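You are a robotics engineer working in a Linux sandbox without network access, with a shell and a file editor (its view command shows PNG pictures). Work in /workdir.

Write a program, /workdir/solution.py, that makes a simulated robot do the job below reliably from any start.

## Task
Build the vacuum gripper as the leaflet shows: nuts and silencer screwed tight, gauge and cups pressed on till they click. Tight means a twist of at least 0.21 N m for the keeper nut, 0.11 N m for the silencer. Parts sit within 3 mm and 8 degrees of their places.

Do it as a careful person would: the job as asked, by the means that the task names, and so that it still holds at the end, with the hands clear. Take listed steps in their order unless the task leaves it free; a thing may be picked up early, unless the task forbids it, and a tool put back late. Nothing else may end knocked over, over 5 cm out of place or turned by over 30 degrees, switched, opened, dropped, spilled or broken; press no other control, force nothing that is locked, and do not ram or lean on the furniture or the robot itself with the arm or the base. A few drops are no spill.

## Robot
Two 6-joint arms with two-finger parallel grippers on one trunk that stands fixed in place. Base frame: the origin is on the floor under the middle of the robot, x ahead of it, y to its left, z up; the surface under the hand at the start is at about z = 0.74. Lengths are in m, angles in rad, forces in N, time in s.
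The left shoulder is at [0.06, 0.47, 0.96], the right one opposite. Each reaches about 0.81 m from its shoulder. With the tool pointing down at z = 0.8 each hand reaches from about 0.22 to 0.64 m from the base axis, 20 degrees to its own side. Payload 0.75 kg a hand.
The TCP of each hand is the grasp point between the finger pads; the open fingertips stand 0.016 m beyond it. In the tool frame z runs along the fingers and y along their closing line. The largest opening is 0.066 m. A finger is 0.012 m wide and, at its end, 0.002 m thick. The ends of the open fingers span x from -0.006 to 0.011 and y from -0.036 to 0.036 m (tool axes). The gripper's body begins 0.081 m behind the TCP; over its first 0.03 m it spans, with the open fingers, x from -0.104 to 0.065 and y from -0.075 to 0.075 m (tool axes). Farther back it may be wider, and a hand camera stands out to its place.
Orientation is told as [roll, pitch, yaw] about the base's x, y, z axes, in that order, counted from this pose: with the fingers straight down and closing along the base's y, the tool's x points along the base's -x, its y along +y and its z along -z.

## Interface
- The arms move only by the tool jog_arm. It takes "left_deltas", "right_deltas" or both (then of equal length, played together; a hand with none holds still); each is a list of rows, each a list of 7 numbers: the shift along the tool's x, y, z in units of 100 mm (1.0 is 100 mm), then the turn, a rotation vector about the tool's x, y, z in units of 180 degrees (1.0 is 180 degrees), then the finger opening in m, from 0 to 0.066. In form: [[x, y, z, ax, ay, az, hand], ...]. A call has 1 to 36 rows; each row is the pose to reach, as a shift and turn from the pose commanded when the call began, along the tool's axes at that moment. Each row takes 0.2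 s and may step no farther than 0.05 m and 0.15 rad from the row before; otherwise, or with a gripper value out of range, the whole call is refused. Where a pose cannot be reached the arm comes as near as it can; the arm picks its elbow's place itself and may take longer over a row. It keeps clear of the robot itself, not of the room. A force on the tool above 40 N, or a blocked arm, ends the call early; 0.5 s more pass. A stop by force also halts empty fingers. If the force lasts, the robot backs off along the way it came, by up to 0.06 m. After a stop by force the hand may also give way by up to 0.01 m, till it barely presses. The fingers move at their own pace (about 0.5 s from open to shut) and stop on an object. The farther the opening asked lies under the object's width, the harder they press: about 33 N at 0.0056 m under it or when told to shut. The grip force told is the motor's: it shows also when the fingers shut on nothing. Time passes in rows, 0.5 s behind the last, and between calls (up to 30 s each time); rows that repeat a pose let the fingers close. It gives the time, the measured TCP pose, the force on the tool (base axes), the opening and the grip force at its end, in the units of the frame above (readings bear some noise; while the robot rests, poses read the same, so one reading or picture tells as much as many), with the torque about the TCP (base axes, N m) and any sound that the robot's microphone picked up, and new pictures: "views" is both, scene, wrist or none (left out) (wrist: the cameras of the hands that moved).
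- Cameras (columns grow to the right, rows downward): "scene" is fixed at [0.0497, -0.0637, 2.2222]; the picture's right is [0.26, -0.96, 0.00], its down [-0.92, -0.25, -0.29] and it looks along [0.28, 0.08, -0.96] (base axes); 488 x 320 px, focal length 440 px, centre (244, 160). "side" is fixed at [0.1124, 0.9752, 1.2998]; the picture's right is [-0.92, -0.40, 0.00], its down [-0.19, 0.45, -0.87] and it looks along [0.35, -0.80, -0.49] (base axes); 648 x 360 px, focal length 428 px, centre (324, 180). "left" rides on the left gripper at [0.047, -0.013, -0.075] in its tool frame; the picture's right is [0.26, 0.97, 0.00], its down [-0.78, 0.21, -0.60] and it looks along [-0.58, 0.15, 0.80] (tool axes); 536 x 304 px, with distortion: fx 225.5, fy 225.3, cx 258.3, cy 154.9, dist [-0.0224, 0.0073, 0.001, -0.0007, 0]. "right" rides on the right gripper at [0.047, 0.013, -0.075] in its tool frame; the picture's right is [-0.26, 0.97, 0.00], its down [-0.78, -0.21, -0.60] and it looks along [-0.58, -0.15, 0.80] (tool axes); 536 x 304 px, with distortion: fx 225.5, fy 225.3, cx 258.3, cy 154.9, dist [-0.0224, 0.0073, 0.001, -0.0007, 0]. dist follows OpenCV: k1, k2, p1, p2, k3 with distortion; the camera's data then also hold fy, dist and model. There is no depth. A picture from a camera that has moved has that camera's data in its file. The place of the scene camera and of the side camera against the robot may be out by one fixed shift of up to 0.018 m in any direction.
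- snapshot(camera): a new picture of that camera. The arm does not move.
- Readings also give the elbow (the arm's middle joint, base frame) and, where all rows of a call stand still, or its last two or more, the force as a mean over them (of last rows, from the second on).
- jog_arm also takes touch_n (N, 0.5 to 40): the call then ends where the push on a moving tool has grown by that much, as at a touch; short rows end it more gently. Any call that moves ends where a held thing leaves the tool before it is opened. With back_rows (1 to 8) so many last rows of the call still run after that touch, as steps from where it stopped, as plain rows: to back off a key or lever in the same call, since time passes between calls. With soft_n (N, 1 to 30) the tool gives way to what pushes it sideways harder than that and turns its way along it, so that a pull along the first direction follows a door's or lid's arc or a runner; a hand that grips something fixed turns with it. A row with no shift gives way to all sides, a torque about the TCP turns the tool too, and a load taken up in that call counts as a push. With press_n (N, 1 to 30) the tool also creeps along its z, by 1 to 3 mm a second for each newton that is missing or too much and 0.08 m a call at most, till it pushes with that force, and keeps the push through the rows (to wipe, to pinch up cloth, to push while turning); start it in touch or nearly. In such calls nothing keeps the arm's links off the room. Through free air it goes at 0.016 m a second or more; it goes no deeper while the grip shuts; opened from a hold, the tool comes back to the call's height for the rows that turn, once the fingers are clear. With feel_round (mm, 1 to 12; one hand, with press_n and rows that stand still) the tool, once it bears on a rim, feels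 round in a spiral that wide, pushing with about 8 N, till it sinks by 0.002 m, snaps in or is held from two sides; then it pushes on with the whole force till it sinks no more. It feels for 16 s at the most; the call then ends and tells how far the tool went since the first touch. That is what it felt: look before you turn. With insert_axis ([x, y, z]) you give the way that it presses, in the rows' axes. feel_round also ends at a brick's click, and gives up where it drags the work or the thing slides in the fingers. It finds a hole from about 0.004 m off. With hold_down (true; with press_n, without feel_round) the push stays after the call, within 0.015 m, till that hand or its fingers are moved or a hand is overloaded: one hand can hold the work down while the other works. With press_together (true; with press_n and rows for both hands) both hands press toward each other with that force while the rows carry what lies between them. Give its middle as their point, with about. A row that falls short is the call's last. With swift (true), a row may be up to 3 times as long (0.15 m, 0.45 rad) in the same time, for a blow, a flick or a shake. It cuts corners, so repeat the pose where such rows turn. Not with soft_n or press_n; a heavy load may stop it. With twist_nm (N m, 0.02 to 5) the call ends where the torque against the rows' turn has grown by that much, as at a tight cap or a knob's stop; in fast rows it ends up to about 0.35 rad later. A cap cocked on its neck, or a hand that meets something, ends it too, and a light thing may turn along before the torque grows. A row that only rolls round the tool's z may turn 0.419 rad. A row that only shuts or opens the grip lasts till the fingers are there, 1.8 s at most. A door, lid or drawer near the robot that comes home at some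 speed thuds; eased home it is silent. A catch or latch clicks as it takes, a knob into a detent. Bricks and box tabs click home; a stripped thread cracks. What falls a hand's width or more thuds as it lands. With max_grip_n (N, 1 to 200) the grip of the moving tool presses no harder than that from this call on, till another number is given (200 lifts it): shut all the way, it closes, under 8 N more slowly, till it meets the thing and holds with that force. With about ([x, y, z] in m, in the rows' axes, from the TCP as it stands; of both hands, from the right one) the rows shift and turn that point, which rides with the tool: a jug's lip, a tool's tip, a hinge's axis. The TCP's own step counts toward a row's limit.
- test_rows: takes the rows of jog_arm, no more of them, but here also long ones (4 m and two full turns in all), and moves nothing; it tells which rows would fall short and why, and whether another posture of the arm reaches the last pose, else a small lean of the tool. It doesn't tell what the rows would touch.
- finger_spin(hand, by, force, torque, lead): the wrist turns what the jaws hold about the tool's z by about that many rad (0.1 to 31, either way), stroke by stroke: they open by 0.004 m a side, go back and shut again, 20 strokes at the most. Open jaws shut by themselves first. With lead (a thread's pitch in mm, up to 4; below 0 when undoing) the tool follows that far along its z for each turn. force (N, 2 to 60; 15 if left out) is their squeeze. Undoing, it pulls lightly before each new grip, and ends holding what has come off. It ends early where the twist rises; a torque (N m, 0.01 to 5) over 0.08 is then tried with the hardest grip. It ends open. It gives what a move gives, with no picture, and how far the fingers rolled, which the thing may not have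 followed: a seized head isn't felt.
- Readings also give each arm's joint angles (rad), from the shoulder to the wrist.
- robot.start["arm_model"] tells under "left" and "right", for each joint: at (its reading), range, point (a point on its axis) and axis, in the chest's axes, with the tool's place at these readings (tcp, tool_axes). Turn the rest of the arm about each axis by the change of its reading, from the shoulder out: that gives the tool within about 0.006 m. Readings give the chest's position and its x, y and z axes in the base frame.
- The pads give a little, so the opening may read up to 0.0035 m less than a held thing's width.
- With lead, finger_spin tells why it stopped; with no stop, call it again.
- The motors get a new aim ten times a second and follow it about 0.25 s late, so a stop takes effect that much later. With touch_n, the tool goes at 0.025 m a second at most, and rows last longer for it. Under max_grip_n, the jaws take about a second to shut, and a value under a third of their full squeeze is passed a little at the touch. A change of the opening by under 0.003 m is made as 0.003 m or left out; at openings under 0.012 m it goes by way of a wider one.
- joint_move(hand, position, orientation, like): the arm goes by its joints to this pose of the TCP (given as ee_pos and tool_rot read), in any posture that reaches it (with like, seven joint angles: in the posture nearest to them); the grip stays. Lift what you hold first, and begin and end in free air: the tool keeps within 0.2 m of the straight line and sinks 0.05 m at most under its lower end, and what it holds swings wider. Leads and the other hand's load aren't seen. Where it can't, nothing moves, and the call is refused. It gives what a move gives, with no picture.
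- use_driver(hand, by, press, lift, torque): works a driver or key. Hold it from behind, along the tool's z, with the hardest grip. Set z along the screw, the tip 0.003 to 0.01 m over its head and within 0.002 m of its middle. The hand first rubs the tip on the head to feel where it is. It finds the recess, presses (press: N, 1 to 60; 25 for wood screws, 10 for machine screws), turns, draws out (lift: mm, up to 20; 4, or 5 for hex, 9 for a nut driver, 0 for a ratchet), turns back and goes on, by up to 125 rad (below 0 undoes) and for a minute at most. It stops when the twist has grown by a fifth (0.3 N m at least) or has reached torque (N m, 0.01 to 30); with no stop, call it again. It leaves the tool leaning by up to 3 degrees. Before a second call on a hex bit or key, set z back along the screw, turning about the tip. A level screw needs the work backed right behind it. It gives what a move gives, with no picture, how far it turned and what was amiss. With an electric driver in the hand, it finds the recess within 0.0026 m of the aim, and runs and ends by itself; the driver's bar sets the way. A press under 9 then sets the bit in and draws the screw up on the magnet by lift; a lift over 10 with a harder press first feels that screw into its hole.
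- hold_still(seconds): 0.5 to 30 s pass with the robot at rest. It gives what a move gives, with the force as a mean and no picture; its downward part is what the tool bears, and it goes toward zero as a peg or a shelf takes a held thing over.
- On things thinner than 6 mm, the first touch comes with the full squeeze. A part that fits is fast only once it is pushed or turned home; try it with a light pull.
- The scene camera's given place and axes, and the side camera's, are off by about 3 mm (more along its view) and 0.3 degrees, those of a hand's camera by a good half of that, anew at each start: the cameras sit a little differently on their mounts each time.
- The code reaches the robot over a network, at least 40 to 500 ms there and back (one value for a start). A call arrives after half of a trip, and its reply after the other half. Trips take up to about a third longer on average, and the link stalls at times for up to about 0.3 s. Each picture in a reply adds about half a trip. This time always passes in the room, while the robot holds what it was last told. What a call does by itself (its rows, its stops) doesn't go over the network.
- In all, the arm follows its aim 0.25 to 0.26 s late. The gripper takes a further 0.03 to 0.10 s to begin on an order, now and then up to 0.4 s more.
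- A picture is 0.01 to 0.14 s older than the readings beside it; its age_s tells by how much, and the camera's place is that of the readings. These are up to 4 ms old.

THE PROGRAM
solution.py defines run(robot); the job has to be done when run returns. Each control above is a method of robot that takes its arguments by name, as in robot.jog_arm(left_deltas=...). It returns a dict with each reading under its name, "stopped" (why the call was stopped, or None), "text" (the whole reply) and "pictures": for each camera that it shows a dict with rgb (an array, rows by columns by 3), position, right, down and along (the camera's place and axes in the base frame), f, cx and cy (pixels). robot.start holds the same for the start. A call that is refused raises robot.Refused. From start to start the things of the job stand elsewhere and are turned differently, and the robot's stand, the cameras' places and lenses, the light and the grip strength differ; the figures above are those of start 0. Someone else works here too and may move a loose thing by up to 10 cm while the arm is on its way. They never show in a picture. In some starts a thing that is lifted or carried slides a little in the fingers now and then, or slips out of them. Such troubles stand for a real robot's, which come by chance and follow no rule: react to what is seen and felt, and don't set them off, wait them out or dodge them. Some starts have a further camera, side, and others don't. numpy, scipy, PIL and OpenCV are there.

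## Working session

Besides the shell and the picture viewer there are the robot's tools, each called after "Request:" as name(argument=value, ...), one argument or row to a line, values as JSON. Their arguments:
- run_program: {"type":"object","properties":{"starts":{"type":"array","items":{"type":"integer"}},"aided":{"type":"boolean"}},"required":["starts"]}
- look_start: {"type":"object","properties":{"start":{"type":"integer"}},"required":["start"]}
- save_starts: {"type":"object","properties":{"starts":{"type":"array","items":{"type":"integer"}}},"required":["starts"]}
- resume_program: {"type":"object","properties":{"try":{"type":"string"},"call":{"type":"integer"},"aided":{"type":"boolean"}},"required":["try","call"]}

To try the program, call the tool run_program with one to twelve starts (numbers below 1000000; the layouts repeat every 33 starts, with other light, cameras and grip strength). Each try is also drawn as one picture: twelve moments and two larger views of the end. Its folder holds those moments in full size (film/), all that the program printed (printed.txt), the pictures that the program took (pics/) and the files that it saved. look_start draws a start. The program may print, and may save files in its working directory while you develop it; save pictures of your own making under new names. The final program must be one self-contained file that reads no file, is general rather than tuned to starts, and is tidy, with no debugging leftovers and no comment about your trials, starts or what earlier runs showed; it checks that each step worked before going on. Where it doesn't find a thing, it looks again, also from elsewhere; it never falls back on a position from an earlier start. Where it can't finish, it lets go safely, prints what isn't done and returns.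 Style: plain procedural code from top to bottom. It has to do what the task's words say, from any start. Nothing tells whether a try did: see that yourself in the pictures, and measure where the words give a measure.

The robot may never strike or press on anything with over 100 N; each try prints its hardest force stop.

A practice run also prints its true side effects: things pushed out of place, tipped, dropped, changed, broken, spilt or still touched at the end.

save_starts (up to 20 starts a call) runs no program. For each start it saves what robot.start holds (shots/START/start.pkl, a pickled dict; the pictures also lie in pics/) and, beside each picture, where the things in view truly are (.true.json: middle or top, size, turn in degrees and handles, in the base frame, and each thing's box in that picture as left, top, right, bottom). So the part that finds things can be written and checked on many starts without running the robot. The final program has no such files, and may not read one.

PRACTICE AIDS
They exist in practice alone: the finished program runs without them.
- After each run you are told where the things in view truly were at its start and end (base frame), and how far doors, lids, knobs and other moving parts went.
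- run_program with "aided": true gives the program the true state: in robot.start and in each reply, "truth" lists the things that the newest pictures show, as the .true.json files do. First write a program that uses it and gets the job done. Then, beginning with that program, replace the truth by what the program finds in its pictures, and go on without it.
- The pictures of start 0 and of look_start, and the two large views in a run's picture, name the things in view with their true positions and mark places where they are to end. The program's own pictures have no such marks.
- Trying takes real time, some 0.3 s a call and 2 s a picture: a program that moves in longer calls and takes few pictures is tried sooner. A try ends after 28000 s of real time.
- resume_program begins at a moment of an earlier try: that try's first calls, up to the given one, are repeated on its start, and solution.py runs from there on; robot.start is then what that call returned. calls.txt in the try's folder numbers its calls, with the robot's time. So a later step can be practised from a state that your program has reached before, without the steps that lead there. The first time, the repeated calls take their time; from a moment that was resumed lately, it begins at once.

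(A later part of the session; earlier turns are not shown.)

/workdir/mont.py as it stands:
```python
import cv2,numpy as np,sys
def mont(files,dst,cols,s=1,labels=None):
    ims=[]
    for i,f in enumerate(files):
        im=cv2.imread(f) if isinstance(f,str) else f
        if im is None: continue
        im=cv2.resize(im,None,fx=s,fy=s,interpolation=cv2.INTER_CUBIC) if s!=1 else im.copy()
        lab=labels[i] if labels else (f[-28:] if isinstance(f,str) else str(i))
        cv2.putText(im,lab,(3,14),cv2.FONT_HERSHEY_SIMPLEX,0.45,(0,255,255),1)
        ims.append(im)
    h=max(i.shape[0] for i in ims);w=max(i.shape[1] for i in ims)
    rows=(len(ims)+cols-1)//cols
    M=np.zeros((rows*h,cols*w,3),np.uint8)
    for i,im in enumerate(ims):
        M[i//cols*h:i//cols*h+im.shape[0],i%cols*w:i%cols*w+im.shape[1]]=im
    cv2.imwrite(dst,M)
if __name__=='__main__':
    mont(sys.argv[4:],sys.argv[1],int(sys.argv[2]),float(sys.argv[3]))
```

```bash
cd /workdir; cat src/h_handle.py src/i_fit.py
```

```text
# --------------------------------------------------------- taking and placing

def sight_held(view, slipped=False):
    """Fits the held part to the picture, first as it was gripped and then as if it had slid ever more, and notes how it lies."""
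    arm = view["arm"]
    back, kind, fits = inverse(arm["mount"]), arm["held"]["kind"], []
    for sunk, shift, angle, tries in ((0, 0.0007, 0.005, 0), (0, 0.0025, 0.06, 3), (0, 0.005, 0.15, 4), (0.018, 0.005, 0.1, 4)):
        if slipped or len(fits) < 2 or max(f["match"] if f else 0 for f in fits) < 0.45:
            T = shifted(back @ arm["in hand"], -sunk * view["T"][2, :3])
            spread = spread_in(back[:3, :3], [shift, 0.0008, shift], [0.004, angle, 0.004])
            spread[:3] += np.cross(spread[3:].T, T[:3, 3] - apply(back, GRIP)).T
            fits.append(fit(view, kind["model"], T, spread, (), tries))
    found = max(zip(fits, (0, 0.12, 0.15, 0.2)), key=lambda f: f[0]["match"] - f[1] * (not slipped) if f[0] else 0)[0]
    say("  held", *["%s |" % fs(f) for f in fits], "SLID" * (found is not fits[0]), found and change(arm["in hand"], arm["mount"] @ found["T"]))  # dev
    if found and found["match"] > 0.42:
        arm["in hand"] = arm["mount"] @ found["T"]
        return found
    return None


def held_pose(arm):
    return hand_pose(arm) @ arm["in hand"]


def steer(arm, T, tip, slack):
    """Brings the tool's point tip to its place under T, and turns the tool only where it is off by more than slack."""
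    here = hand_pose(arm)
    if apart(here, T)[1] > slack and solve(arm, T) is not None:
        return move(arm, [solve(arm, T)], 0.06)
    return slide(arm, apply(T, tip) - apply(here, tip), tip, rest=1)


def approach(arm, part, frame, grip, shut=False):
    """Brings the hand to a part by sight, open round it unless shut."""
    kind, back = part["kind"], inverse(grip)
    make_way(arm)
    part["T"], arm["grip"] = frame, 0.0 if shut else opening_for(kind, grip)
    travel(arm, raised(arm, frame @ back, (frame @ back)[2, 3] + 0.045))
    rise, doubt = 0.045, 0.005
    for _ in range(7):
        view = look(arm)
        found = sight_part(view, part, [part["T"]], doubt)
        if found:
            seen_at(part, found["place"])
        elif rise:
            recognise(view, part, part["T"][:3, 3], 0.03) or give_up_place(part)
            raise Trouble("the %s is not as it was seen" % kind["name"])
        goal, doubt = part["T"] @ back, 0.001
        moved = apart(goal, frame @ back)[0]
        if moved > 0.03 or (moved > 0.012 and stance_cost(arm, goal, hand_skin(arm["grip"]), blocks(part), 0.03) == math.inf):
            raise Trouble("the %s has moved" % kind["name"])
        miss, askew = apply(goal, GRIP) - apply(hand_pose(arm), GRIP), apart(hand_pose(arm), goal)[1]
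        say("approach", kind["name"], "miss", mm(miss), "turn", mm(askew, 0), "off", mm((part["T"] - frame)[:3, 3]))  # dev
        if np.linalg.norm(miss) < 0.0013:
            break
        if rise < 0.04 or askew < 0.05:
            rise = 0.018 if rise > 0.04 else 0.0
        steer(arm, shifted(goal, rise * UP), GRIP, 0.05 if rise > 0.04 else 1)


def close_on(arm, part):
    """Shuts the fingers, which square the part between them."""
    kind, lies = part["kind"], inverse(hand_pose(arm)) @ part["T"]
    set_grip(arm, 0)
    if arm["opening"] > span(kind, lies) + 0.001:
        set_grip(arm, 0, 3)
    say("closed", mm(arm["opening"]))  # dev
    slack = 0.016 * max(0.0, skew_of(lies) - 0.1)
    if not -0.004 - slack < arm["opening"] - span(kind, lies) < 0.002 + slack:
        if arm["opening"] > 0.01:
            world["felt wrong"].append((kind, middle_of(part)))
        give_up_place(part)
        raise Trouble("the fingers did not close on the %s" % kind["name"])
    lies, axis = inverse(hand_pose(arm)) @ part["T"], 2 * by_its_ends(lies)
    R, pinch = turn(np.cross(lies[:3, axis], [0, np.sign(lies[1, axis]), 0])) @ lies[:3, :3], apply(inverse(lies), GRIP)
    pinch[axis] = kind["height"] / 2 if axis else 0.0
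    arm["in hand"] = pose(GRIP - R @ pinch, R)
    arm["held"], arm["hold"] = part, arm["opening"]
    part.update(T=None, dropped=False, fast=False)
    world["handled"].add(kind["name"])


def take(carry):
    """Grips a loose part as planned and lifts it."""
    arm, part = carry["arm"], carry["part"]
    approach(arm, part, carry["from"], carry["grip"])
    close_on(arm, part)
    slide(arm, 0.03 * UP, GRIP, 0.06)
    sight_held(look(arm))


def tow(carry):
    """Hooks the shut fingers into a bar's hole and draws it over the table."""
    arm, part = carry["arm"], carry["part"]
    approach(arm, part, carry["from"], carry["grip"], True)
    part.update(T=towed(part["T"], carry["tow"])[-1], seen=False)
    slide(arm, carry["tow"], GRIP, 0.04, rest=1)
    say("TOWED", mm(hand_pose(arm)[:3, 3]), *forces(arm))  # dev
    slide(arm, -0.003 * unit(carry["tow"]), GRIP, rest=1)
    slide(arm, 0.04 * UP, GRIP, 0.06)
    inspect(part)


def let_go(arm, T, margin):
    """Opens the hand on the part at T and rises from it."""
    part, arm["held"] = arm["held"], None
    part.update(T=T, seen=False, hint=T[:3, 3].copy())
    set_grip(arm, arm["opening"] + margin + 0.001)
    anchor(arm)
    slide(arm, 0.03 * UP, GRIP, 0.06)


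def height_over_table(arm):
    """How far the held part, or else a finger, is from the table."""
    part, fingers = apply(held_pose(arm), arm["held"]["kind"]["corners"]), apply(hand_pose(arm), hand_skin(arm["opening"]))
    return min(part[:, 2].min(), fingers[:, 2].min() + 0.002) - TABLE


def set_down(arm, frame):
    """Puts the held part on the table, as frame has it: by sight, or by feel where it is not seen in the hand."""
    part, above = arm["held"], frame @ inverse(arm["in hand"])
    travel(arm, raised(arm, above, above[2, 3] + 0.025))
    seen = sight_held(look(arm))
    if apart(held_pose(arm), frame)[1] > 0.06:
        steer(arm, shifted(frame, 0.02 * UP) @ inverse(arm["in hand"]), GRIP, 0)
    if seen:
        for clear, speed, across in ((0.004, 0.03, [1, 1, 0]), (-0.003, 0.015, 0)):
            anchor(arm)
            shift = (frame - held_pose(arm))[:3, 3] * across + (clear - height_over_table(arm)) * UP
            if slide(arm, shift, GRIP, speed, rest=1, free=False)["stopped"]:
                break
    else:
        press(arm, shifted(hand_pose(arm), -height_over_table(arm) * UP), 3.0, PUSH["loose"], 0.002)
    say("set down", bool(seen), mm(held_pose(arm)[:3, 3]), mm(held_pose(arm)[:3, 2], 0), *forces(arm))  # dev
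    T = shifted(frame, (held_pose(arm) - frame)[:3, 3] * [1, 1, 0])
    let_go(arm, T, 0.012)
    view = look(arm)
    found = sight_part(view, part, [T], 0.003)
    if found:
        seen_at(part, found["place"])
    elif not recognise(view, part, T[:3, 3], 0.08):
        give_up_place(part)


def put_away(arm):
    """Sets the held part down at the best free place, as near to upright as the hand can turn it."""
    part, grips = arm["held"], [(0.0, arm["in hand"])]
    kind, rows = part["kind"], blocks()
    for rests in (kind["rests"][:1], kind["rests"][1:]):
        spots = [spot @ rest for spot in free_spots(part, [arm], 8) for rest in rests]
        puts = [put for spot in spots for put in stances(arm, kind, spot, grips, 0.012, rows).values()]
        if puts:
            return set_down(arm, min(puts, key=lambda put: put[0] + 3 * np.linalg.norm((put[1] - hand_pose(arm))[:2, 3]))[1])
    T = held_pose(arm)
    spot = min(free_spots(part, [arm], 8), key=lambda spot: np.linalg.norm((spot - T)[:2, 3]))
    R = about_z(bearing(arm, spot[:3, 3]) - bearing(arm, T[:3, 3])) @ T[:3, :3]
    return set_down(arm, pose(spot[:3, 3] - UP * (kind["corners"] @ R[2]).min(), R))


def recover():
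    """Frees the hands after a trouble, and looks after what was lost over the plate."""
    for arm in world["arms"]:
        part, arm["held"] = arm["held"], None
        if part and set_grip(arm, 0, 3) and arm["opening"] > 0.004:
            slipped, arm["held"], arm["hold"] = arm["opening"] < arm["hold"] - 0.002, part, arm["opening"]
            sight_held(look(arm), slipped)
            put_away(arm)
        elif part:
            part.update(T=None, seen=False, dropped=True, hint=held_pose(arm)[:3, 3])
            say("DROPPED", mm(part["hint"]))  # dev
        elif arm["grip"] == 0:
            set_grip(arm, arm["opening"] + 0.014)
        if not parked(arm) and hand_pose(arm)[2, 3] < TRAVEL:
            slide(arm, 0.03 * UP, GRIP, 0.06, free=False)
            anchor(arm)
        if part and part["T"] is None and floor_under(part["hint"]) > TABLE:
            part["T"] = pose([*part["hint"][:2], floor_under(part["hint"])])
            inspect(part)
# ------------------------------------------------------- pushing and screwing

PUSH = {"loose": 8, "tight": 16, "snap": 24, "thread": 4}
PITCH = {"nut": 0.00125, "silencer": 0.0015}
TWIST = {"nut": 0.3, "silencer": 0.2}
SWAY = 0.0025 * np.array([(1, 0, 0), (-1, 0, 0), (0, 1, 0), (0, -1, 0), (0, 0, 0)])


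def offer(arm, local):
    """Looks at the held part and the plate; gives the part's pose, the pose that it is to have, and whether both were seen."""
    view, kind = look(arm), arm["held"]["kind"]
    held = sight_held(view)
    T = inverse(arm["mount"]) @ arm["in hand"]
    found = sight_plate(view, [(shape, T @ place) for shape, place in kind["model"]] + loose_bodies(view))
    show(view, [(kind["model"], T)] + ([(built_shapes(), found["T"])] if found else []), "offer")  # dev
    goal, T = held_pose(arm) @ inverse(view["T"] @ T) @ world["plate"] @ local, held_pose(arm)
    if kind["round"]:
        goal = goal @ pose(np.zeros(3), about_z(yaw_of(inverse(goal) @ T)))
    say("offer", fs(found), "miss", mm(goal[:3, 3] - T[:3, 3]), "turn", mm(turn_vector(goal[:3, :3] @ T[:3, :3].T), 0), truth_of(kind["name"], T[:3, 3]))  # dev
    return T, goal, np.array([bool(held), bool(found)])


def line_up(arm, frame):
    """Brings the held part to just above where it enters its seat, frame; gives the tool's pose for the part when home."""
    kind, local = arm["held"]["kind"], inverse(world["plate"]) @ frame
    rise, slack = (0.018, 0.035) if kind["round"] else (0.028, 0.012)
    travel(arm, solve(arm, shifted(frame, (kind["entry"] + rise) * UP) @ inverse(arm["in hand"])))
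    sightings = np.zeros(2)
    for k in range(10):
        T, goal, seen = offer(arm, local)
        sightings += seen
        if k > 0 and not sightings.all():
            raise Trouble("the %s is not seen" % ("plate" if sightings[0] else kind["name"]))
        if k > 2 and (T - goal)[2, 3] > kind["entry"] + rise + 0.007:
            raise Trouble("the %s is held up over its place" % kind["name"])
        if rise < 0.004 and np.linalg.norm((goal - T)[:2, 3]) < 0.0005 + 0.0001 * max(0, k - 4):
            break
        turning = k < 6 and apart(T, goal)[1] > slack * (1 if rise > 0.01 and k < 3 else 2.5)
        rise = max(rise, 0.012) if turning else 0.008 if rise > 0.01 else 0.003
        steer(arm, shifted(goal, (kind["entry"] + rise) * UP) @ inverse(arm["in hand"]), arm["in hand"][:3, 3], 0 if turning else 1)
    return shifted(hand_pose(arm), (goal - held_pose(arm))[:3, 3])


def height_over(arm, home):
    return apply(hand_pose(arm), GRIP)[2] - apply(home, GRIP)[2]


def press(arm, home, force, limit, depth, sways=0):
    """Sinks along the upright line through the tool's pose home, pushing from force up to limit (N) where it is held up,
    till it is depth below home or clicks; then eases off. Up to sways times it sways to all sides, which frees a part jammed askew."""
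    trim, height, still, world["heard"] = np.zeros(3), height_over(arm, home), 0, ""
    swayed, off = math.inf, (apply(hand_pose(arm), GRIP) - apply(home, GRIP)) * [1, 1, 0]
    for _ in range(40):
        trim = np.clip(trim - 0.5 * off, -0.003, 0.003)
        T = shifted(home, (height - 0.0015) * UP + trim)
        if still and sways and (height < swayed - 0.0005 or height > 0.002):
            sways, swayed, still = sways - 1, height, -1
            reply = bear(arm, [shifted(T, d) for d in np.repeat(SWAY, 2, 0)], 0.85 * force)
            say("sway")  # dev
        else:
            reply = bear(arm, [T], force)
        sunk, height = height - height_over(arm, home), height_over(arm, home)
        off = (apply(hand_pose(arm), GRIP) - apply(home, GRIP)) * [1, 1, 0]
        say("press %.1f h" % force, mm(height), "d", change(shifted(home, height * UP), hand_pose(arm)), *forces(arm))  # dev
        still = still + 1 if sunk < 0.0004 and force >= limit else 0
        if reply["stopped"] or height < -depth or still > 1 or clicked() or np.linalg.norm(off) > (0.005 if force > 9 else 0.008):
            break
        force = min(limit, force + float(np.clip(2.5 - 1000 * sunk, -1, 2.5)) + 0.1 * force * (sunk < 0.0004))
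    if not reply["stopped"] and limit > 5:
        bear(arm, [shifted(home, height * UP)] * 2, -1)


def clicked():
    return "snap" in world["heard"] or "click" in world["heard"]


def catches(arm, onto):
    """Lowers a held bar till the tool is at onto; gives whether it has tipped in the fingers, as it does when caught at one end."""
    before = arm["in hand"]
    if height_over(arm, onto) > 0.002:
        press(arm, onto, 3.0, PUSH["loose"], -0.001)
    sight_held(look(arm))
    say("TIP", mm(apart(before, arm["in hand"])[1], 0), "h", mm(height_over(arm, onto)))  # dev
    return apart(before, arm["in hand"])[1] > 0.035


def push_in(arm, home):
    """Pushes the held part as far home as the grip allows, or to where its thread begins; gives whether it went in."""
    part, foot = arm["held"], arm["in hand"][:3, 3]
    joint, entry, bar = part["kind"]["joint"], part["kind"]["entry"], not part["kind"]["round"]
    last = {"loose": 0.002, "thread": 0.009}.get(joint, entry - 0.003)
    for height in (max(entry - 0.007, last), last):
        if height_over(arm, home) > height + 0.002:
            slide(arm, (height - height_over(arm, home)) * UP, foot, 0.02, rest=1, free=False)
            say("entered", mm(height), mm(height_over(arm, home)), *forces(arm))  # dev
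        if bar and catches(arm, shifted(home, height * UP)):
            return False
        if bar or (joint in ("loose", "thread") and height_over(arm, home) > height + 0.004):
            break
    press(arm, home, 3.0, PUSH[joint], {"tight": -0.001, "loose": 0.0}.get(joint, 0.002))
    part["fast"] = clicked()
    return part["fast"] or height_over(arm, home) < last + 0.001 * (joint == "loose")


def push_top(arm, part, local):
    """From just above a part that stands in its seat, pushes it home with the shut fingertips on its top."""
    kind, seat = part["kind"], world["plate"] @ local
    tip = np.array([0.0025 - 0.006 * np.clip(hand_pose(arm)[2, 0] / 0.15, -1, 1), 0, 0.016])
    set_grip(arm, 0)
    slide(arm, apply(part["T"], (kind["height"] + 0.002) * UP) - apply(hand_pose(arm), tip), tip, rest=1)
    home = shifted(hand_pose(arm), apply(seat, kind["height"] * UP) - apply(hand_pose(arm), tip))
    press(arm, home, 4.0, {"loose": 10, "tight": 27, "snap": 31}[kind["joint"]], 0.007, 4)
    part["fast"] = clicked() or abs(height_over(arm, home)) < 0.0035
    if part["fast"] and kind["joint"] == "snap" and not clicked():
        print("The %s is down, but no click was heard." % kind["name"])
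    say("TOP", mm(height_over(arm, home)), clicked())  # dev
    part["T"] = shifted(seat, max(0.0, height_over(arm, home)) * UP)
    anchor(arm)
    slide(arm, 0.015 * UP, GRIP, 0.06)
    set_grip(arm, kind["width"] + 0.02)
    sight_seated(arm, part, local)


def swing(arm, T, axis, angle, sink=0.0, pace=0.135, **options):
    """Turns the tool from T about the upright through axis while it sinks."""
    n = int(abs(angle) / pace) + 2
    steps = np.minimum(np.minimum(np.arange(n) + 0.6, n - np.arange(n) - 0.4), 1)
    path = [solve(arm, nudged(T, s * np.array([0, 0, -sink, 0, 0, angle]), axis)) for s in np.cumsum(steps) / steps.sum()]
    return follow(arm, [q for q in path if q is not None] or [arm["q"] + arm["offsets"]], **options)


def seen_height(arm):
    """How high the hand's camera sees the held part over the plate; nan where the plate is not seen."""
    view, T = look(arm), inverse(arm["mount"]) @ arm["in hand"]
    found = fit_plate(view, [(shape, T @ place) for shape, place in arm["held"]["kind"]["model"]] + loose_bodies(view))
    return (inverse(found["T"]) @ T)[2, 3] if found else math.nan


def start_thread(arm, home, seat):
    """Gives the held part a first turn on its thread; gives whether it then withstands a light pull."""
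    kind = arm["held"]["kind"]
    arc = arc_of(arm, kind, seat, arm["in hand"], blocks())[0]
    start, axis = shifted(home, height_over(arm, home) * UP), (home @ arm["in hand"])[:3, 3]
    swing(arm, start, axis, -arc, pace=0.1, free=False, push=4, twist_nm=TWIST[kind["name"]])
    T, before = hand_pose(arm), seen_height(arm)
    bear(arm, [shifted(T, 0.006 * UP)] * 3, 0)
    say("PULL", mm(height_over(arm, T)), "seen %.1f" % (1000 * before), "to %.1f" % (1000 * seen_height(arm)), "from", mm(height_over(arm, home) - height_over(arm, T)), "arc %.1f" % arc, *forces(arm))  # dev
    return not (height_over(arm, T) > 0.0025 and seen_height(arm) > before + 0.0032)


def draw_out(arm, home):
    """Lifts the held part off its seat; gives whether it came along."""
    try:
        slide(arm, (arm["held"]["kind"]["entry"] + 0.012 - height_over(arm, home)) * UP, GRIP, 0.04)
    except Trouble:
        return False
    return True


def seat_held(arm, seat):
    """Brings the held part into its seat and lets it go there. A bar gets one try only, since drawing it off may take a stem along."""
    part = arm["held"]
    kind, local = part["kind"], inverse(world["plate"]) @ seat
    for attempt in range(3 if kind["round"] else 1):
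        seat = world["plate"] @ local
        put = seat_stances(arm, kind, seat, [(0.0, arm["in hand"])], blocks()).get(0)
        if not put:
            raise Trouble("the %s cannot be seated as it lies in the hand" % kind["name"])
        home = line_up(arm, put[1])
        went_in, height = push_in(arm, home), height_over(arm, home)
        if went_in and (kind["joint"] != "thread" or start_thread(arm, home, seat) or attempt == 2):
            break
        say("NOT IN")  # dev
        if not draw_out(arm, home):
            break
    else:
        raise Trouble("the %s does not go into its place" % kind["name"])
    let_go(arm, shifted(world["plate"] @ local, max(0.0, height) * UP), 0.008)
    if sight_seated(arm, part, local) and kind["joint"] in ("tight", "snap") and on_seat(part, seat) and not part["fast"]:
        push_top(arm, part, local)


def sight_seated(arm, part, local):
    """Looks at a part just let go on its seat, from elsewhere too if need be; gives whether the hand is still above it."""
    view = look(arm)
    sight_plate(view, loose_bodies(view))
    found = sight_part(view, part, [part["T"], world["plate"] @ local], 0.001)
    if found:
        seen_at(part, found["place"])
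    else:
        inspect(part)
    say("SEATED", part["kind"]["name"], part["T"] is not None and mm((inverse(world["plate"]) @ part["T"] - local)[:3, 3]), truth_of(part["kind"]["name"], (world["plate"] @ local)[:3, 3]))  # dev
    return bool(found)


def on_seat(part, seat):
    """Whether a part stands over its seat, no higher than where it enters."""
    if part["T"] is None or not upright(part["T"]):
        return False
    x, y, z = apply(inverse(seat), part["T"][:3, 3])
    square = part["kind"]["round"] or abs(math.sin(yaw_of(part["T"]) - yaw_of(seat))) < 0.05
    return square and math.hypot(x, y) < 0.003 and -0.004 < z < part["kind"]["entry"] + 0.003


def is_home(part, seat, slack):
    return on_seat(part, seat) and part["T"][2, 3] < seat[2, 3] + slack and (part["kind"]["joint"] == "loose" or part["fast"])


def push_again(part, seat):
    """Comes back to a part that stands too high in its seat, and pushes on its top."""
    kind, local, rows = part["kind"], inverse(world["plate"]) @ seat, blocks(part)
    grips = [(lean ** 2, grip_at([0, 0, kind["height"] + 0.01], lean)) for lean in LEANS]
    gets = [stances(arm, kind, seat, grips, -kind["width"], rows) for arm in world["arms"]]
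    plan = cheapest(best_carry(arm, grips, get, get) for arm, get in zip(world["arms"], gets))
    if plan:
        approach(plan["arm"], part, pose(part["T"][:3, 3], plan["from"][:3, :3]), plan["grip"] @ at_mm(0, 0, -12))
        push_top(plan["arm"], part, local)


def screw_tight(part, seat):
    """Turns a part on its thread, stroke by stroke, till it stops two strokes in a row; gives whether it is down and tight."""
    kind, rows = part["kind"], blocks(part)
    pitch, twist = PITCH[kind["name"]] / (2 * math.pi), TWIST[kind["name"]]
    options = [(*arc_of(arm, kind, seat, grip, rows), cost + 0.5 * parked(arm), arm, grip)
               for arm in world["arms"] for cost, grip in grips_of(kind)]
    arc, frame, _, arm, grip = max(options, key=lambda option: option[0] - option[2] if option[0] else -math.inf)
    if not arc:
        return False
    say("SCREW", arm["name"], "arc %.2f" % arc, "lean %.0f" % math.degrees(math.acos(min(1, -grip[2, 2]))))  # dev
    approach(arm, part, pose(part["T"][:3, 3], frame[:3, :3]), grip)
    tool_at = lambda angle: pose(part["T"][:3, 3], about_z(-angle) @ frame[:3, :3]) @ inverse(grip)
    easiest = min(np.arange(0, max(arc - 0.5, 0.01), 0.1), key=lambda angle: strain(arm, tool_at(angle + 0.25)))
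    first, begin, total, looked, seated, stops = part["T"][2, 3], 0.0, 0.0, 0.0, 0.0, 0
    while total < 50:
        start, arm["grip"] = hand_pose(arm), 0.0
        stroke, pace = (min(arc, 0.5), 0.05) if stops else (arc, 0.135)
        reply = swing(arm, start, part["T"][:3, 3], -stroke, pitch * stroke, pace, free=False, push=2, wait=1 + stops, twist_nm=twist)
        turned = (yaw_of(start) - yaw_of(hand_pose(arm)) + 0.5) % (2 * math.pi) - 0.5
        gripped = abs(arm["opening"] - kind["width"]) < 0.005
        say("turned %.2f of %.2f total %.1f" % (turned, stroke, total + turned), *forces(arm))  # dev
        stops = stops + 1 if "torque" in (reply["stopped"] or "") else 0
        total += max(turned, 0.4)
        part["T"][2, 3] = max(seat[2, 3], part["T"][2, 3] - pitch * turned)
        arm["grip"] = kind["width"] + 0.016
        if reply["stopped"]:
            set_grip(arm, arm["grip"])
            anchor(arm)
            slide(arm, apply(part["T"], [0, 0, kind["hold"]]) - apply(hand_pose(arm), GRIP), GRIP, rest=1)
        end, begin = begin + turned, easiest if stops else 0.0
        swing(arm, tool_at(end), part["T"][:3, 3], end - begin, wait=1)
        if total > looked + 3 or stops or not gripped:
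            found = sight_part(look(arm), part, [part["T"]], 0.001)
            if found:
                part["T"][:3, 3] += 0.6 * (found["place"] - part["T"])[:3, 3]
                seated += (total - looked) * (part["T"][2, 3] < seat[2, 3] + 0.0007)
            elif not gripped:
                give_up_place(part)
                raise Trouble("the %s came off" % kind["name"])
            looked = total
            say("  at", mm((part["T"] - seat)[:3, 3]), "seated %.1f" % seated, truth_of(kind["name"], seat[:3, 3]))  # dev
        down = part["T"][2, 3] < seat[2, 3] + 0.0022
        if (stops > 1 and down) or stops > 3 or seated > 14 or (total > 16 and not down and part["T"][2, 3] > first - 0.0012):
            break
        miss = apply(part["T"], [0, 0, kind["hold"]]) - apply(hand_pose(arm), GRIP)
        if np.linalg.norm(miss) > (0.0015 if stops else 0.003):
            slide(arm, miss, GRIP, rest=1)
    slide(arm, 0.03 * UP, GRIP, 0.06)
    if down and stops < 2 and seated > 14:
        print("The %s is down and as tight as the fingers can turn it." % kind["name"])
    return down and (stops > 1 or seated > 14)
```

```bash
cd /workdir; cat src/j_job.py src/c_edges.py
```

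```text
# ------------------------------------------------------------------- the job

PLATE_VIEWS = [(-0.02, 0.03, 0.19, 0.0, 0.0), (0.0, 0.08, 0.09, 0.1, 0.9), (0.0, -0.03, 0.09, 0.3, -0.3), (-0.01, 0.09, 0.07, -0.1, -0.7)]


def learn(arm):
    """Looks at the plate from several sides, which tells how far the arm's readings are off; gives whether they agreed."""
    make_way(arm)
    for height in (0.0, 0.04, -0.02):
        seen, skin, rows = 0, hand_skin(OPEN), blocks()
        for x, y, z, lean, twist in PLATE_VIEWS:
            point = world["plate"][:3, 3] + [x, y * arm["side"], max(0.07, z + height)]
            inward = unit((arm["shoulder"] - point) * [1, 1, 0])
            poses = (pose(point + back * inward, hand_axes(bearing(arm, point) + twist * arm["side"], tilt))
                     for back in np.arange(0, 0.3, 0.02) for tilt in np.arange(lean, 0.46, 0.05))
            T = next((T for T in poses if stance_cost(arm, T, skin, rows, 0.03) < 1.8), None)
            if T is not None:
                travel(arm, solve(arm, T))
                found = sight_plate(look(arm), tries=6)
                seen += bool(found)
                say("learn", arm["name"], fs(found), mm(arm["offsets"], 0), mm(world["plate"][:3, 3]))  # dev
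        arm["learnt"] = seen > 2
        if arm["learnt"]:
            return True
        world["sightings"] = [sighting for sighting in world["sightings"] if sighting[0] is not arm]
        calibrate()
    return False


def get_ready(robot):
    """Finds the table and the plate, and sets both arms and the scene camera true by the plate."""
    world.update(robot=robot, arms=[make_arm(name, robot.start) for name in ("left", "right")], heard="",
                 sightings=[], errors=np.zeros(len(DOUBT)), doubt=np.diag(DOUBT ** 2), empty=[], handled=set(), leeway=0.0)
    world["parts"] = [{"kind": kind, "T": None, "hint": None, "seen": False, "dropped": False, "fast": False, "built": False}
                      for kind in KINDS.values() for _ in range(kind["count"])]
    for arm in world["arms"]:
        move(arm, [raised(arm, hand_pose(arm), 0.97), PARK])
    for _ in range(3):
        view = take_picture("scene")
        find_table(view)
        plate = find_plate(view)
        if plate is not None:
            break
    else:
        raise Trouble("the plate is not found")
    view["T"] = shifted(view["T"], (PLATE_TOP - plate[2, 3]) * UP)
    world["plate"] = world["plate guess"] = pose([*plate[:2, 3], PLATE_TOP], plate[:3, :3])
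    survey_scene(view)
    if not all(learn(arm) for arm in world["arms"]):
        raise Trouble("a hand's camera does not find the plate")
    world["shift"] = (world["plate"] - plate)[:3, 3]
    say("shift", mm(world["shift"]))  # dev


def astray(part, kind):
    """Whether a loose part lies, or was dropped and may lie, or stands on the plate while another kind is being fitted."""
    return part["T"] is not None and (not upright(part["T"]) or (part["dropped"] and not part["seen"])
                                      or (part["kind"] is not kind and floor_under(middle_of(part)) > TABLE))


def plan_tidying(kind):
    """A carry that sees to a stray part at once, before what is to be built bars the way to it."""
    for part in world["parts"]:
        if part["built"] or not astray(part, kind) or judged(part):
            continue
        if not part["seen"]:
            inspect(part)
        if astray(part, kind):
            carry = plan_aside(part, part_blocks(part)) if upright(part["T"]) else plan_righting(part) or plan_rescue(part)
            if carry:
                return carry
            part["judged"] = part["T"].copy()
    return None


def next_carry(kind, seat):
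    """What to carry next toward this seat: stray parts and one that stands on the plate come first, those hard to reach last."""
    carry = plan_tidying(kind)
    loose = [part for part in loose_parts(kind) if part["T"] is not None]
    in_the_way = [part for part in loose if floor_under(middle_of(part)) > TABLE][:1]
    loose = in_the_way or loose
    standing = [part for part in loose if upright(part["T"])]
    if carry is None and not in_the_way:
        carry = plan_ahead()
    if carry is None and standing:
        carry = plan_part(standing, seat)
    for part in loose:
        if carry is None and upright(part["T"]):
            carry = plan_nearer(part) if kind["round"] else plan_towing(part)
        elif carry is None and part["seen"]:
            carry = plan_righting(part) or plan_rescue(part)
    return carry or next(filter(None, map(plan_clearing, loose)), None)


def work_on(kind, local, record):
    """Does the next thing needed for a seat on the plate; gives the part once it is home there."""
    seat = world["plate"] @ local
    part = next((part for part in loose_parts(kind) if on_seat(part, seat)), None)
    if part and not part["seen"]:
        inspect(part)
    elif part and kind["joint"] != "thread" and is_home(part, seat, 0.0029 if record["pushes"] else 0.002):
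        return part
    elif part and record["pushes"] < 2:
        if kind["joint"] != "thread":
            push_again(part, seat)
        elif screw_tight(part, seat):
            return part
        record["pushes"] += 1
    else:
        carry, record["pushes"] = next_carry(kind, seat), 0
        if carry is None:
            world["leeway"] = 0.002 * min(record["misses"], 3)
            record["misses"] += 1
            for part in loose_parts(kind):
                if part["T"] is not None and not part["seen"]:
                    inspect(part)
            raise Trouble("no %s is found that can be taken" % kind["name"])
        say("PLAN", kind["name"], mm(local[:2, 3], 0), carry["arm"]["name"], carry.get("final", "tow"), round(carry["cost"], 2), "lean", round(math.degrees(math.acos(min(1, -carry["grip"][2, 2])))), "from", mm(carry["from"][:3, 3], 0), "to", carry["to"] is not None and mm(carry["to"][:3, 3], 0))  # dev
        if "tow" in carry:
            tow(carry)
        elif carry["final"]:
            take(carry)
            seat_held(carry["arm"], seat)
        else:
            take(carry)
            put_away(carry["arm"]) if carry["to"] is None else set_down(carry["arm"], carry["to"])
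    return None


def open_seats():
    """The seats that have no part yet, in the leaflet's order: each as the kind that it takes and its pose on the plate."""
    seats = [(KINDS[name], at_mm(x, y, KINDS[name]["seat"])) for name, places in STEPS for x, y in places]
    built = [part for part in world["parts"] if part["built"]]
    return [(kind, local) for kind, local in seats if not any(part["kind"] is kind and (part["seat"] == local).all() for part in built)]


def fill_seat(kind, local, look_round):
    """Fits a part of this kind at its place on the plate, with fresh starts after troubles, or stops where an earlier step
    turns out to be undone; gives whether the work can go on."""
    record = {"pushes": 0, "misses": 0}
    world["empty"], world["felt wrong"], world["leeway"] = [], [], 0.0
    for _ in range(24):
        try:
            if look_round:
                recover()
                survey(kind)
            if open_seats()[0][0] is not kind:
                print("Going back: a %s has left its seat." % open_seats()[0][0]["name"])
                return True
            part, look_round = work_on(kind, local, record), any(part["T"] is None for part in loose_parts(kind))
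            if part:
                part.update(T=world["plate"] @ local, seat=local, built=True)
                say("BUILT", kind["name"], mm(local[:2, 3], 0))  # dev
                return True
        except (Trouble, world["robot"].Refused) as trouble:
            print("Trying again: %s." % trouble)
            say("TROUBLE", trouble)  # dev
            look_round = True
        if record["misses"] > 4:
            break
    return False


def clear_hands():
    for _ in range(3):
        try:
            recover()
            return make_way()
        except (Trouble, world["robot"].Refused) as trouble:
            print("While clearing the hands: %s." % trouble)


def build():
    """Fills the open seats one by one, and looks over the table before each new kind of part."""
    last = None
    for _ in range(len(world["parts"]) + 10):
        seats = open_seats()
        if not seats or not fill_seat(*seats[0], seats[0][0] is not last):
            return
        last = seats[0][0]


def run(robot):
    try:
        get_ready(robot)
    except (Trouble, robot.Refused) as trouble:
        print("Cannot begin: %s." % trouble)
    else:
        build()
    if "furniture" in world:
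        clear_hands()
    left = ", ".join(kind["name"] for kind, _ in open_seats())
    print("Not fitted: %s." % left if left else "The vacuum gripper is built.")
# ------------------------------------------------- fitting outlines to pictures

def make_view(name, picture):
    """A camera's picture freed of distortion, with its pinhole matrix."""
    K = np.array([[picture["f"], 0, picture["cx"]], [0, picture.get("fy", picture["f"]), picture["cy"]], [0, 0, 1]])
    rgb = np.ascontiguousarray(picture["rgb"])
    if picture.get("dist") is not None:
        u, v = cv2.initUndistortRectifyMap(K, np.array(picture["dist"], float), None, K, rgb.shape[1::-1], cv2.CV_32F)
        rgb = cv2.remap(rgb, u, v, cv2.INTER_CUBIC, borderMode=cv2.BORDER_REPLICATE)
    free = np.zeros(rgb.shape[:2], np.uint8)
    free[4:-4, 4:-4] = 1
    return {"name": name, "rgb": rgb.astype(np.float32), "K": K, "free": free, "T": camera_pose(picture)}


def pixels(view, points):
    """Where points given in the camera's frame lie in its picture."""
    K = view["K"]
    return points[..., :2] / np.maximum(points[..., 2:], 0.004) * [K[0, 0], K[1, 1]] + K[:2, 2]


def sample(image, uv):
    uv = np.asarray(uv, np.float32)
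    flat = uv.reshape(-1, uv.shape[-2], 2)
    values = cv2.remap(image, flat, None, cv2.INTER_LINEAR, borderMode=cv2.BORDER_REPLICATE)
    return values.reshape(uv.shape[:-1] + image.shape[2:])


def in_sight(view, points):
    h, w = view["free"].shape
    u, v = np.moveaxis(np.rint(pixels(view, points)), -1, 0)
    return (view["free"][v.clip(0, h - 1).astype(int), u.clip(0, w - 1).astype(int)] > 0) & (points[..., 2] > 0.03)


def mask_hull(view, points, margin):
    hull = cv2.convexHull(np.rint(pixels(view, points)).astype(np.int32))
    cv2.fillConvexPoly(view["free"], hull, 0)
    cv2.polylines(view["free"], [hull], True, 0, 2 * margin)


def behind(points, bodies):
    """Which of the points the bodies, (shape, pose) in the camera's frame, hide."""
    hidden = np.zeros(len(points), bool)
    for shape, T in bodies:
        if len(shape["slices"]) == 0:
            continue
        eye = inverse(T)[:3, 3]
        local = apply(inverse(T), points)
        z, half_x, half_y = shape["slices"].T
        rise = (eye[2] - local[:, 2])[:, None]
        s = (z - local[:, 2:]) / np.where(abs(rise) < 1e-6, 1e-6, rise)
        x = abs(local[:, :1] + s * (eye[0] - local[:, :1]))
        y = abs(local[:, 1:2] + s * (eye[1] - local[:, 1:2]))
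        inside = (x < half_x - 0.0004) & (y < half_y - 0.0004) if shape["square"] else np.hypot(x, y) < half_x - 0.0004
        hidden |= (inside & (s > 0) & (s < 1) & (abs(z - local[:, 2:]) > 0.0004)).any(1)
    return hidden


def shape_edges(shape, eye, step):
    """Rows of (point, direction, way out, contrast) along a shape's edges as seen from eye, in its own frame."""
    parts = [np.zeros((0, 10))]
    lines = list(shape["lines"])
    for z, r, contrast, below, above, marked in shape["rings"]:
        a = np.linspace(0, 2 * math.pi, max(12, int(2 * math.pi * r / step)), endpoint=False)
        c, s, o = np.cos(a), np.sin(a), np.zeros(len(a))
        seen = [n[0] * (eye[0] * c + eye[1] * s - r) + n[1] * (eye[2] - z) > 0 for n in (below, above)]
        shown = seen[0] | seen[1] if marked else seen[0] != seen[1]
        parts.append(np.column_stack([r * c, r * s, z + o, -s, c, o, c, s, o, contrast + o])[shown])
    for z0, r0, z1, r1, contrast in shape["walls"]:
        reach = (r0 + (r1 - r0) / (z1 - z0) * (eye[2] - z0)) / (math.hypot(eye[0], eye[1]) + 1e-9)
        for side in (-1, 1) if abs(reach) < 0.9 else ():
            out = about_z(math.atan2(eye[1], eye[0]) + side * math.acos(reach))[:, 0]
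            lines.append((r0 * out + z0 * UP, r1 * out + z1 * UP, out, contrast))
    for a, b, out, contrast in lines:
        a, b = np.asarray(a, float), np.asarray(b, float)
        n = min(40, max(1, int(np.linalg.norm(b - a) / step)))
        points = a + np.outer((np.arange(n) + 0.5) / n, b - a)
        parts.append(np.column_stack([points, np.tile([*unit(b - a), *out, contrast], (n, 1))]))
    return np.vstack(parts)


def visible_edges(view, model, T, others=()):
    """The model's edge points in sight, with the edges' normals in the picture and their contrasts."""
    bodies = [(shape, T @ local) for shape, local in model]
    rows = []
    for shape, B in bodies:
        edges = shape_edges(shape, inverse(B)[:3, 3], 2.5 * max(B[2, 3], 0.07) / view["K"][0, 0])
        R = B[:3, :3]
        rows.append(np.column_stack([apply(B, edges[:, :3]), edges[:, 3:6] @ R.T, edges[:, 6:9] @ R.T, edges[:, 9]]))
    rows = np.vstack(rows)
    rows = rows[in_sight(view, rows[:, :3])]
    rows = rows[~behind(rows[:, :3], bodies + list(others))]
    points = rows[:, :3]
    uv = pixels(view, points)
    normals = unit((pixels(view, points + 1e-4 * rows[:, 3:6]) - uv)[:, ::-1] * [1, -1])
    normals *= np.where(((pixels(view, points + 1e-4 * rows[:, 6:9]) - uv) * normals).sum(1) < 0, -1, 1)[:, None]
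    return points, normals, rows[:, 9]


def edge_strength(slope, level, contrast):
    """From 0 to 1: how clearly a colour slope is an edge (contrast 1: brighter outside, -1: darker, 0: either)."""
    size = np.where(contrast == 0, np.sqrt((slope ** 2).mean(-1)), np.maximum(0, contrast * slope.mean(-1)))
    size = (size / (1.0 + 0.018 * level)) ** 2
    return size / (1 + size)


def edge_maps(view):
    """Edge strengths for 12 directions of the normal, first for either contrast and then for brighter outside."""
    if "maps" not in view:
        smooth = cv2.GaussianBlur(view["rgb"], (0, 0), 0.9)
        dx, dy = cv2.Sobel(smooth, -1, 1, 0, scale=0.125), cv2.Sobel(smooth, -1, 0, 1, scale=0.125)
        floor = (1.5 + 0.027 * smooth.mean(2)) ** 2 + (dx * dx + dy * dy).mean(2)
        xx, xy, yy = (dx * dx).mean(2) / floor, (dx * dy).mean(2) / floor, (dy * dy).mean(2) / floor
        either, signed = [], []
        for k in range(12):
            c, s = math.cos(k * math.pi / 6), math.sin(k * math.pi / 6)
            either.append((c * c * xx + 2 * c * s * xy + s * s * yy) ** 2 * view["free"] if k < 6 else either[k - 6])
            signed.append(either[k] * (c * dx.mean(2) + s * dy.mean(2) > 0))
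        view["maps"] = {0: np.array(either + signed, np.float32)}
    return view["maps"]


def blurred_maps(view, blur):
    maps = edge_maps(view)
    if blur not in maps:
        kernel = np.ones((blur + 1 | 1, blur + 1 | 1), np.uint8)
        maps[blur] = np.array([cv2.GaussianBlur(cv2.dilate(m, kernel), (0, 0), blur / 2) for m in maps[0]])
    return maps[blur]


def pixel_jacobian(view, points, centre, spread):
    """How each point moves in the picture with each column of spread, a shift and a turn about centre."""
    motion = spread[None, :3] + np.cross(spread[3:].T[None], (points - centre)[:, None]).transpose(0, 2, 1)
    scale = np.array([view["K"][0, 0], view["K"][1, 1]])[None, :, None] / points[:, 2, None, None]
    return scale * (motion[:, :2] - (points[:, :2] / points[:, 2:])[:, :, None] * motion[:, 2:])


def rough_fits(view, model, T, spread, others, count):
    """Up to count likely offsets of the model from T, in units of spread's columns, by drawing ever closer lots."""
    points, normals, contrast = visible_edges(view, model, T, others)
    if len(points) < 8:
        return []
    rng = np.random.default_rng(1)
    pick = rng.permutation(len(points))[:160]
    points, normals, contrast = points[pick], normals[pick], contrast[pick]
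    way = np.rint(np.arctan2(normals[:, 1], normals[:, 0]) * 6 / math.pi + 6 * (contrast < 0)).astype(int) % 12
    layer = way + 12 * (contrast != 0)
    J = pixel_jacobian(view, points, T[:3, 3], spread)
    across = np.einsum("ni,nik->nk", normals, J)
    stiffness = across.T @ across / len(points)
    h, w = view["free"].shape
    lots = rng.normal(size=(2500, spread.shape[1])) * 1.3
    for blur in (4, 2, 0):
        twists = lots @ spread.T
        turned = np.einsum("mij,nj->mni", Rotation.from_rotvec(twists[:, 3:]).as_matrix(), points - T[:3, 3])
        uv = np.rint(pixels(view, turned + T[:3, 3] + twists[:, None, :3]))
        seen = blurred_maps(view, blur)[layer, uv[..., 1].clip(0, h - 1).astype(int), uv[..., 0].clip(0, w - 1).astype(int)]
        order = np.argsort(0.004 * (lots ** 2).sum(1) - seen.mean(1))
        best = []
        for lot in lots[order[:400]]:
            if len(best) < (12 if blur else count) and all((lot - b) @ stiffness @ (lot - b) > 3 + blur for b in best):
                best.append(lot)
        root = np.linalg.cholesky(np.linalg.inv(stiffness * len(lot) / (0.8 * blur + 0.1) ** 2 + 2 * np.eye(len(lot))))
        lots = np.repeat(best, 150, 0) + rng.normal(size=(150 * len(best), len(lot))) @ root.T
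    return best


def nearest_edges(view, uv, normals, contrast, reach):
    """For each point the distance along its normal to the likeliest edge, and that edge's strength."""
    steps = np.arange(-reach - 2, reach + 2.01, 0.5)
    line = uv[:, None] + steps[None, :, None] * normals[:, None]
    along = (normals[:, ::-1] * [1, -1])[:, None]
    profile = sum(sample(view["rgb"], line + k * along) for k in (-1.0, 0.0, 1.0)) / 3
    slope = (2 * (profile[:, 3:-1] - profile[:, 1:-3]) + profile[:, 4:] - profile[:, :-4]) / 4
    steps = steps[2:-2]
    size = np.where(contrast[:, None] == 0, np.sqrt((slope ** 2).mean(2)), contrast[:, None] * slope.mean(2))
    strength = edge_strength(slope, profile[:, 2:-2].mean(2), contrast[:, None])
    peak = np.zeros(size.shape, bool)
    peak[:, 1:-1] = (size[:, 1:-1] >= size[:, :-2]) & (size[:, 1:-1] > size[:, 2:])
    k = np.argmax(peak * strength * np.exp(-0.5 * (steps / (0.7 * reach)) ** 2), 1).clip(1, len(steps) - 2)
    i = np.arange(len(uv))
    a, b, c = size[i, k - 1], size[i, k], size[i, k + 1]
    return steps[k] + 0.25 * ((a - c) / np.minimum(a - 2 * b + c, -1e-6)).clip(-1, 1), strength[i, k] * peak[i, k]


def fine_fit(view, model, T, spread, others, lot):
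    """The model's pose that best joins the picture's edges with the expectation T, with measures of the fit."""
    for reach, slack in ((4, 2.0), (3, 1.2), (2, 0.7), (2, 0.5), (2, 0.5)):
        B = nudged(T, spread @ lot, T[:3, 3])
        points, normals, contrast = visible_edges(view, model, B, others)
        if len(points) < 8:
            return None
        offset, strength = nearest_edges(view, pixels(view, points), normals, contrast, reach)
        full = np.einsum("ni,nik->nk", normals, pixel_jacobian(view, points, B[:3, 3], np.eye(6)))
        J, step = full @ spread, np.zeros(len(lot))
        for _ in range(3):
            miss = offset - J @ step
            weight = strength ** 2 / (1 + (miss / (1.5 * slack)) ** 2) ** 2 / (2 * slack) ** 2
            H = (J.T * weight) @ J + np.eye(len(lot))
            step = np.linalg.solve(H, J.T @ (weight * offset) - lot)
        lot = lot + step
    met = strength * np.exp(-0.5 * (miss / 0.7) ** 2)
    return {"T": nudged(T, spread @ lot, T[:3, 3]), "match": met.mean(), "count": met.sum(), "surprise": lot @ lot,
            "information": (full.T * weight) @ full}


def fit(view, model, T, spread, others=(), tries=3):
    """The best fit of the model near its expected pose T in the camera's frame, or None."""
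    lots = [np.zeros(spread.shape[1])] + (rough_fits(view, model, T, spread, others, tries) if tries else [])
    fits = [f for f in (fine_fit(view, model, T, spread, others, lot) for lot in lots) if f]
    return max(fits, key=lambda f: f["count"] * f["match"] ** 0.5 - 0.3 * f["surprise"], default=None)
```

```bash
cd /workdir; P=runs/036_start520/pics; python mont.py v/m.png 3 1 $P/041_right.png $P/043_right.png $P/046_right.png $P/048_right.png $P/066_right.png $P/098_right.png $P/100_right.png $P/102_right.png $P/105_right.png $P/135_right.png $P/137_right.png $P/139_right.png
```

```text
(no output)
```

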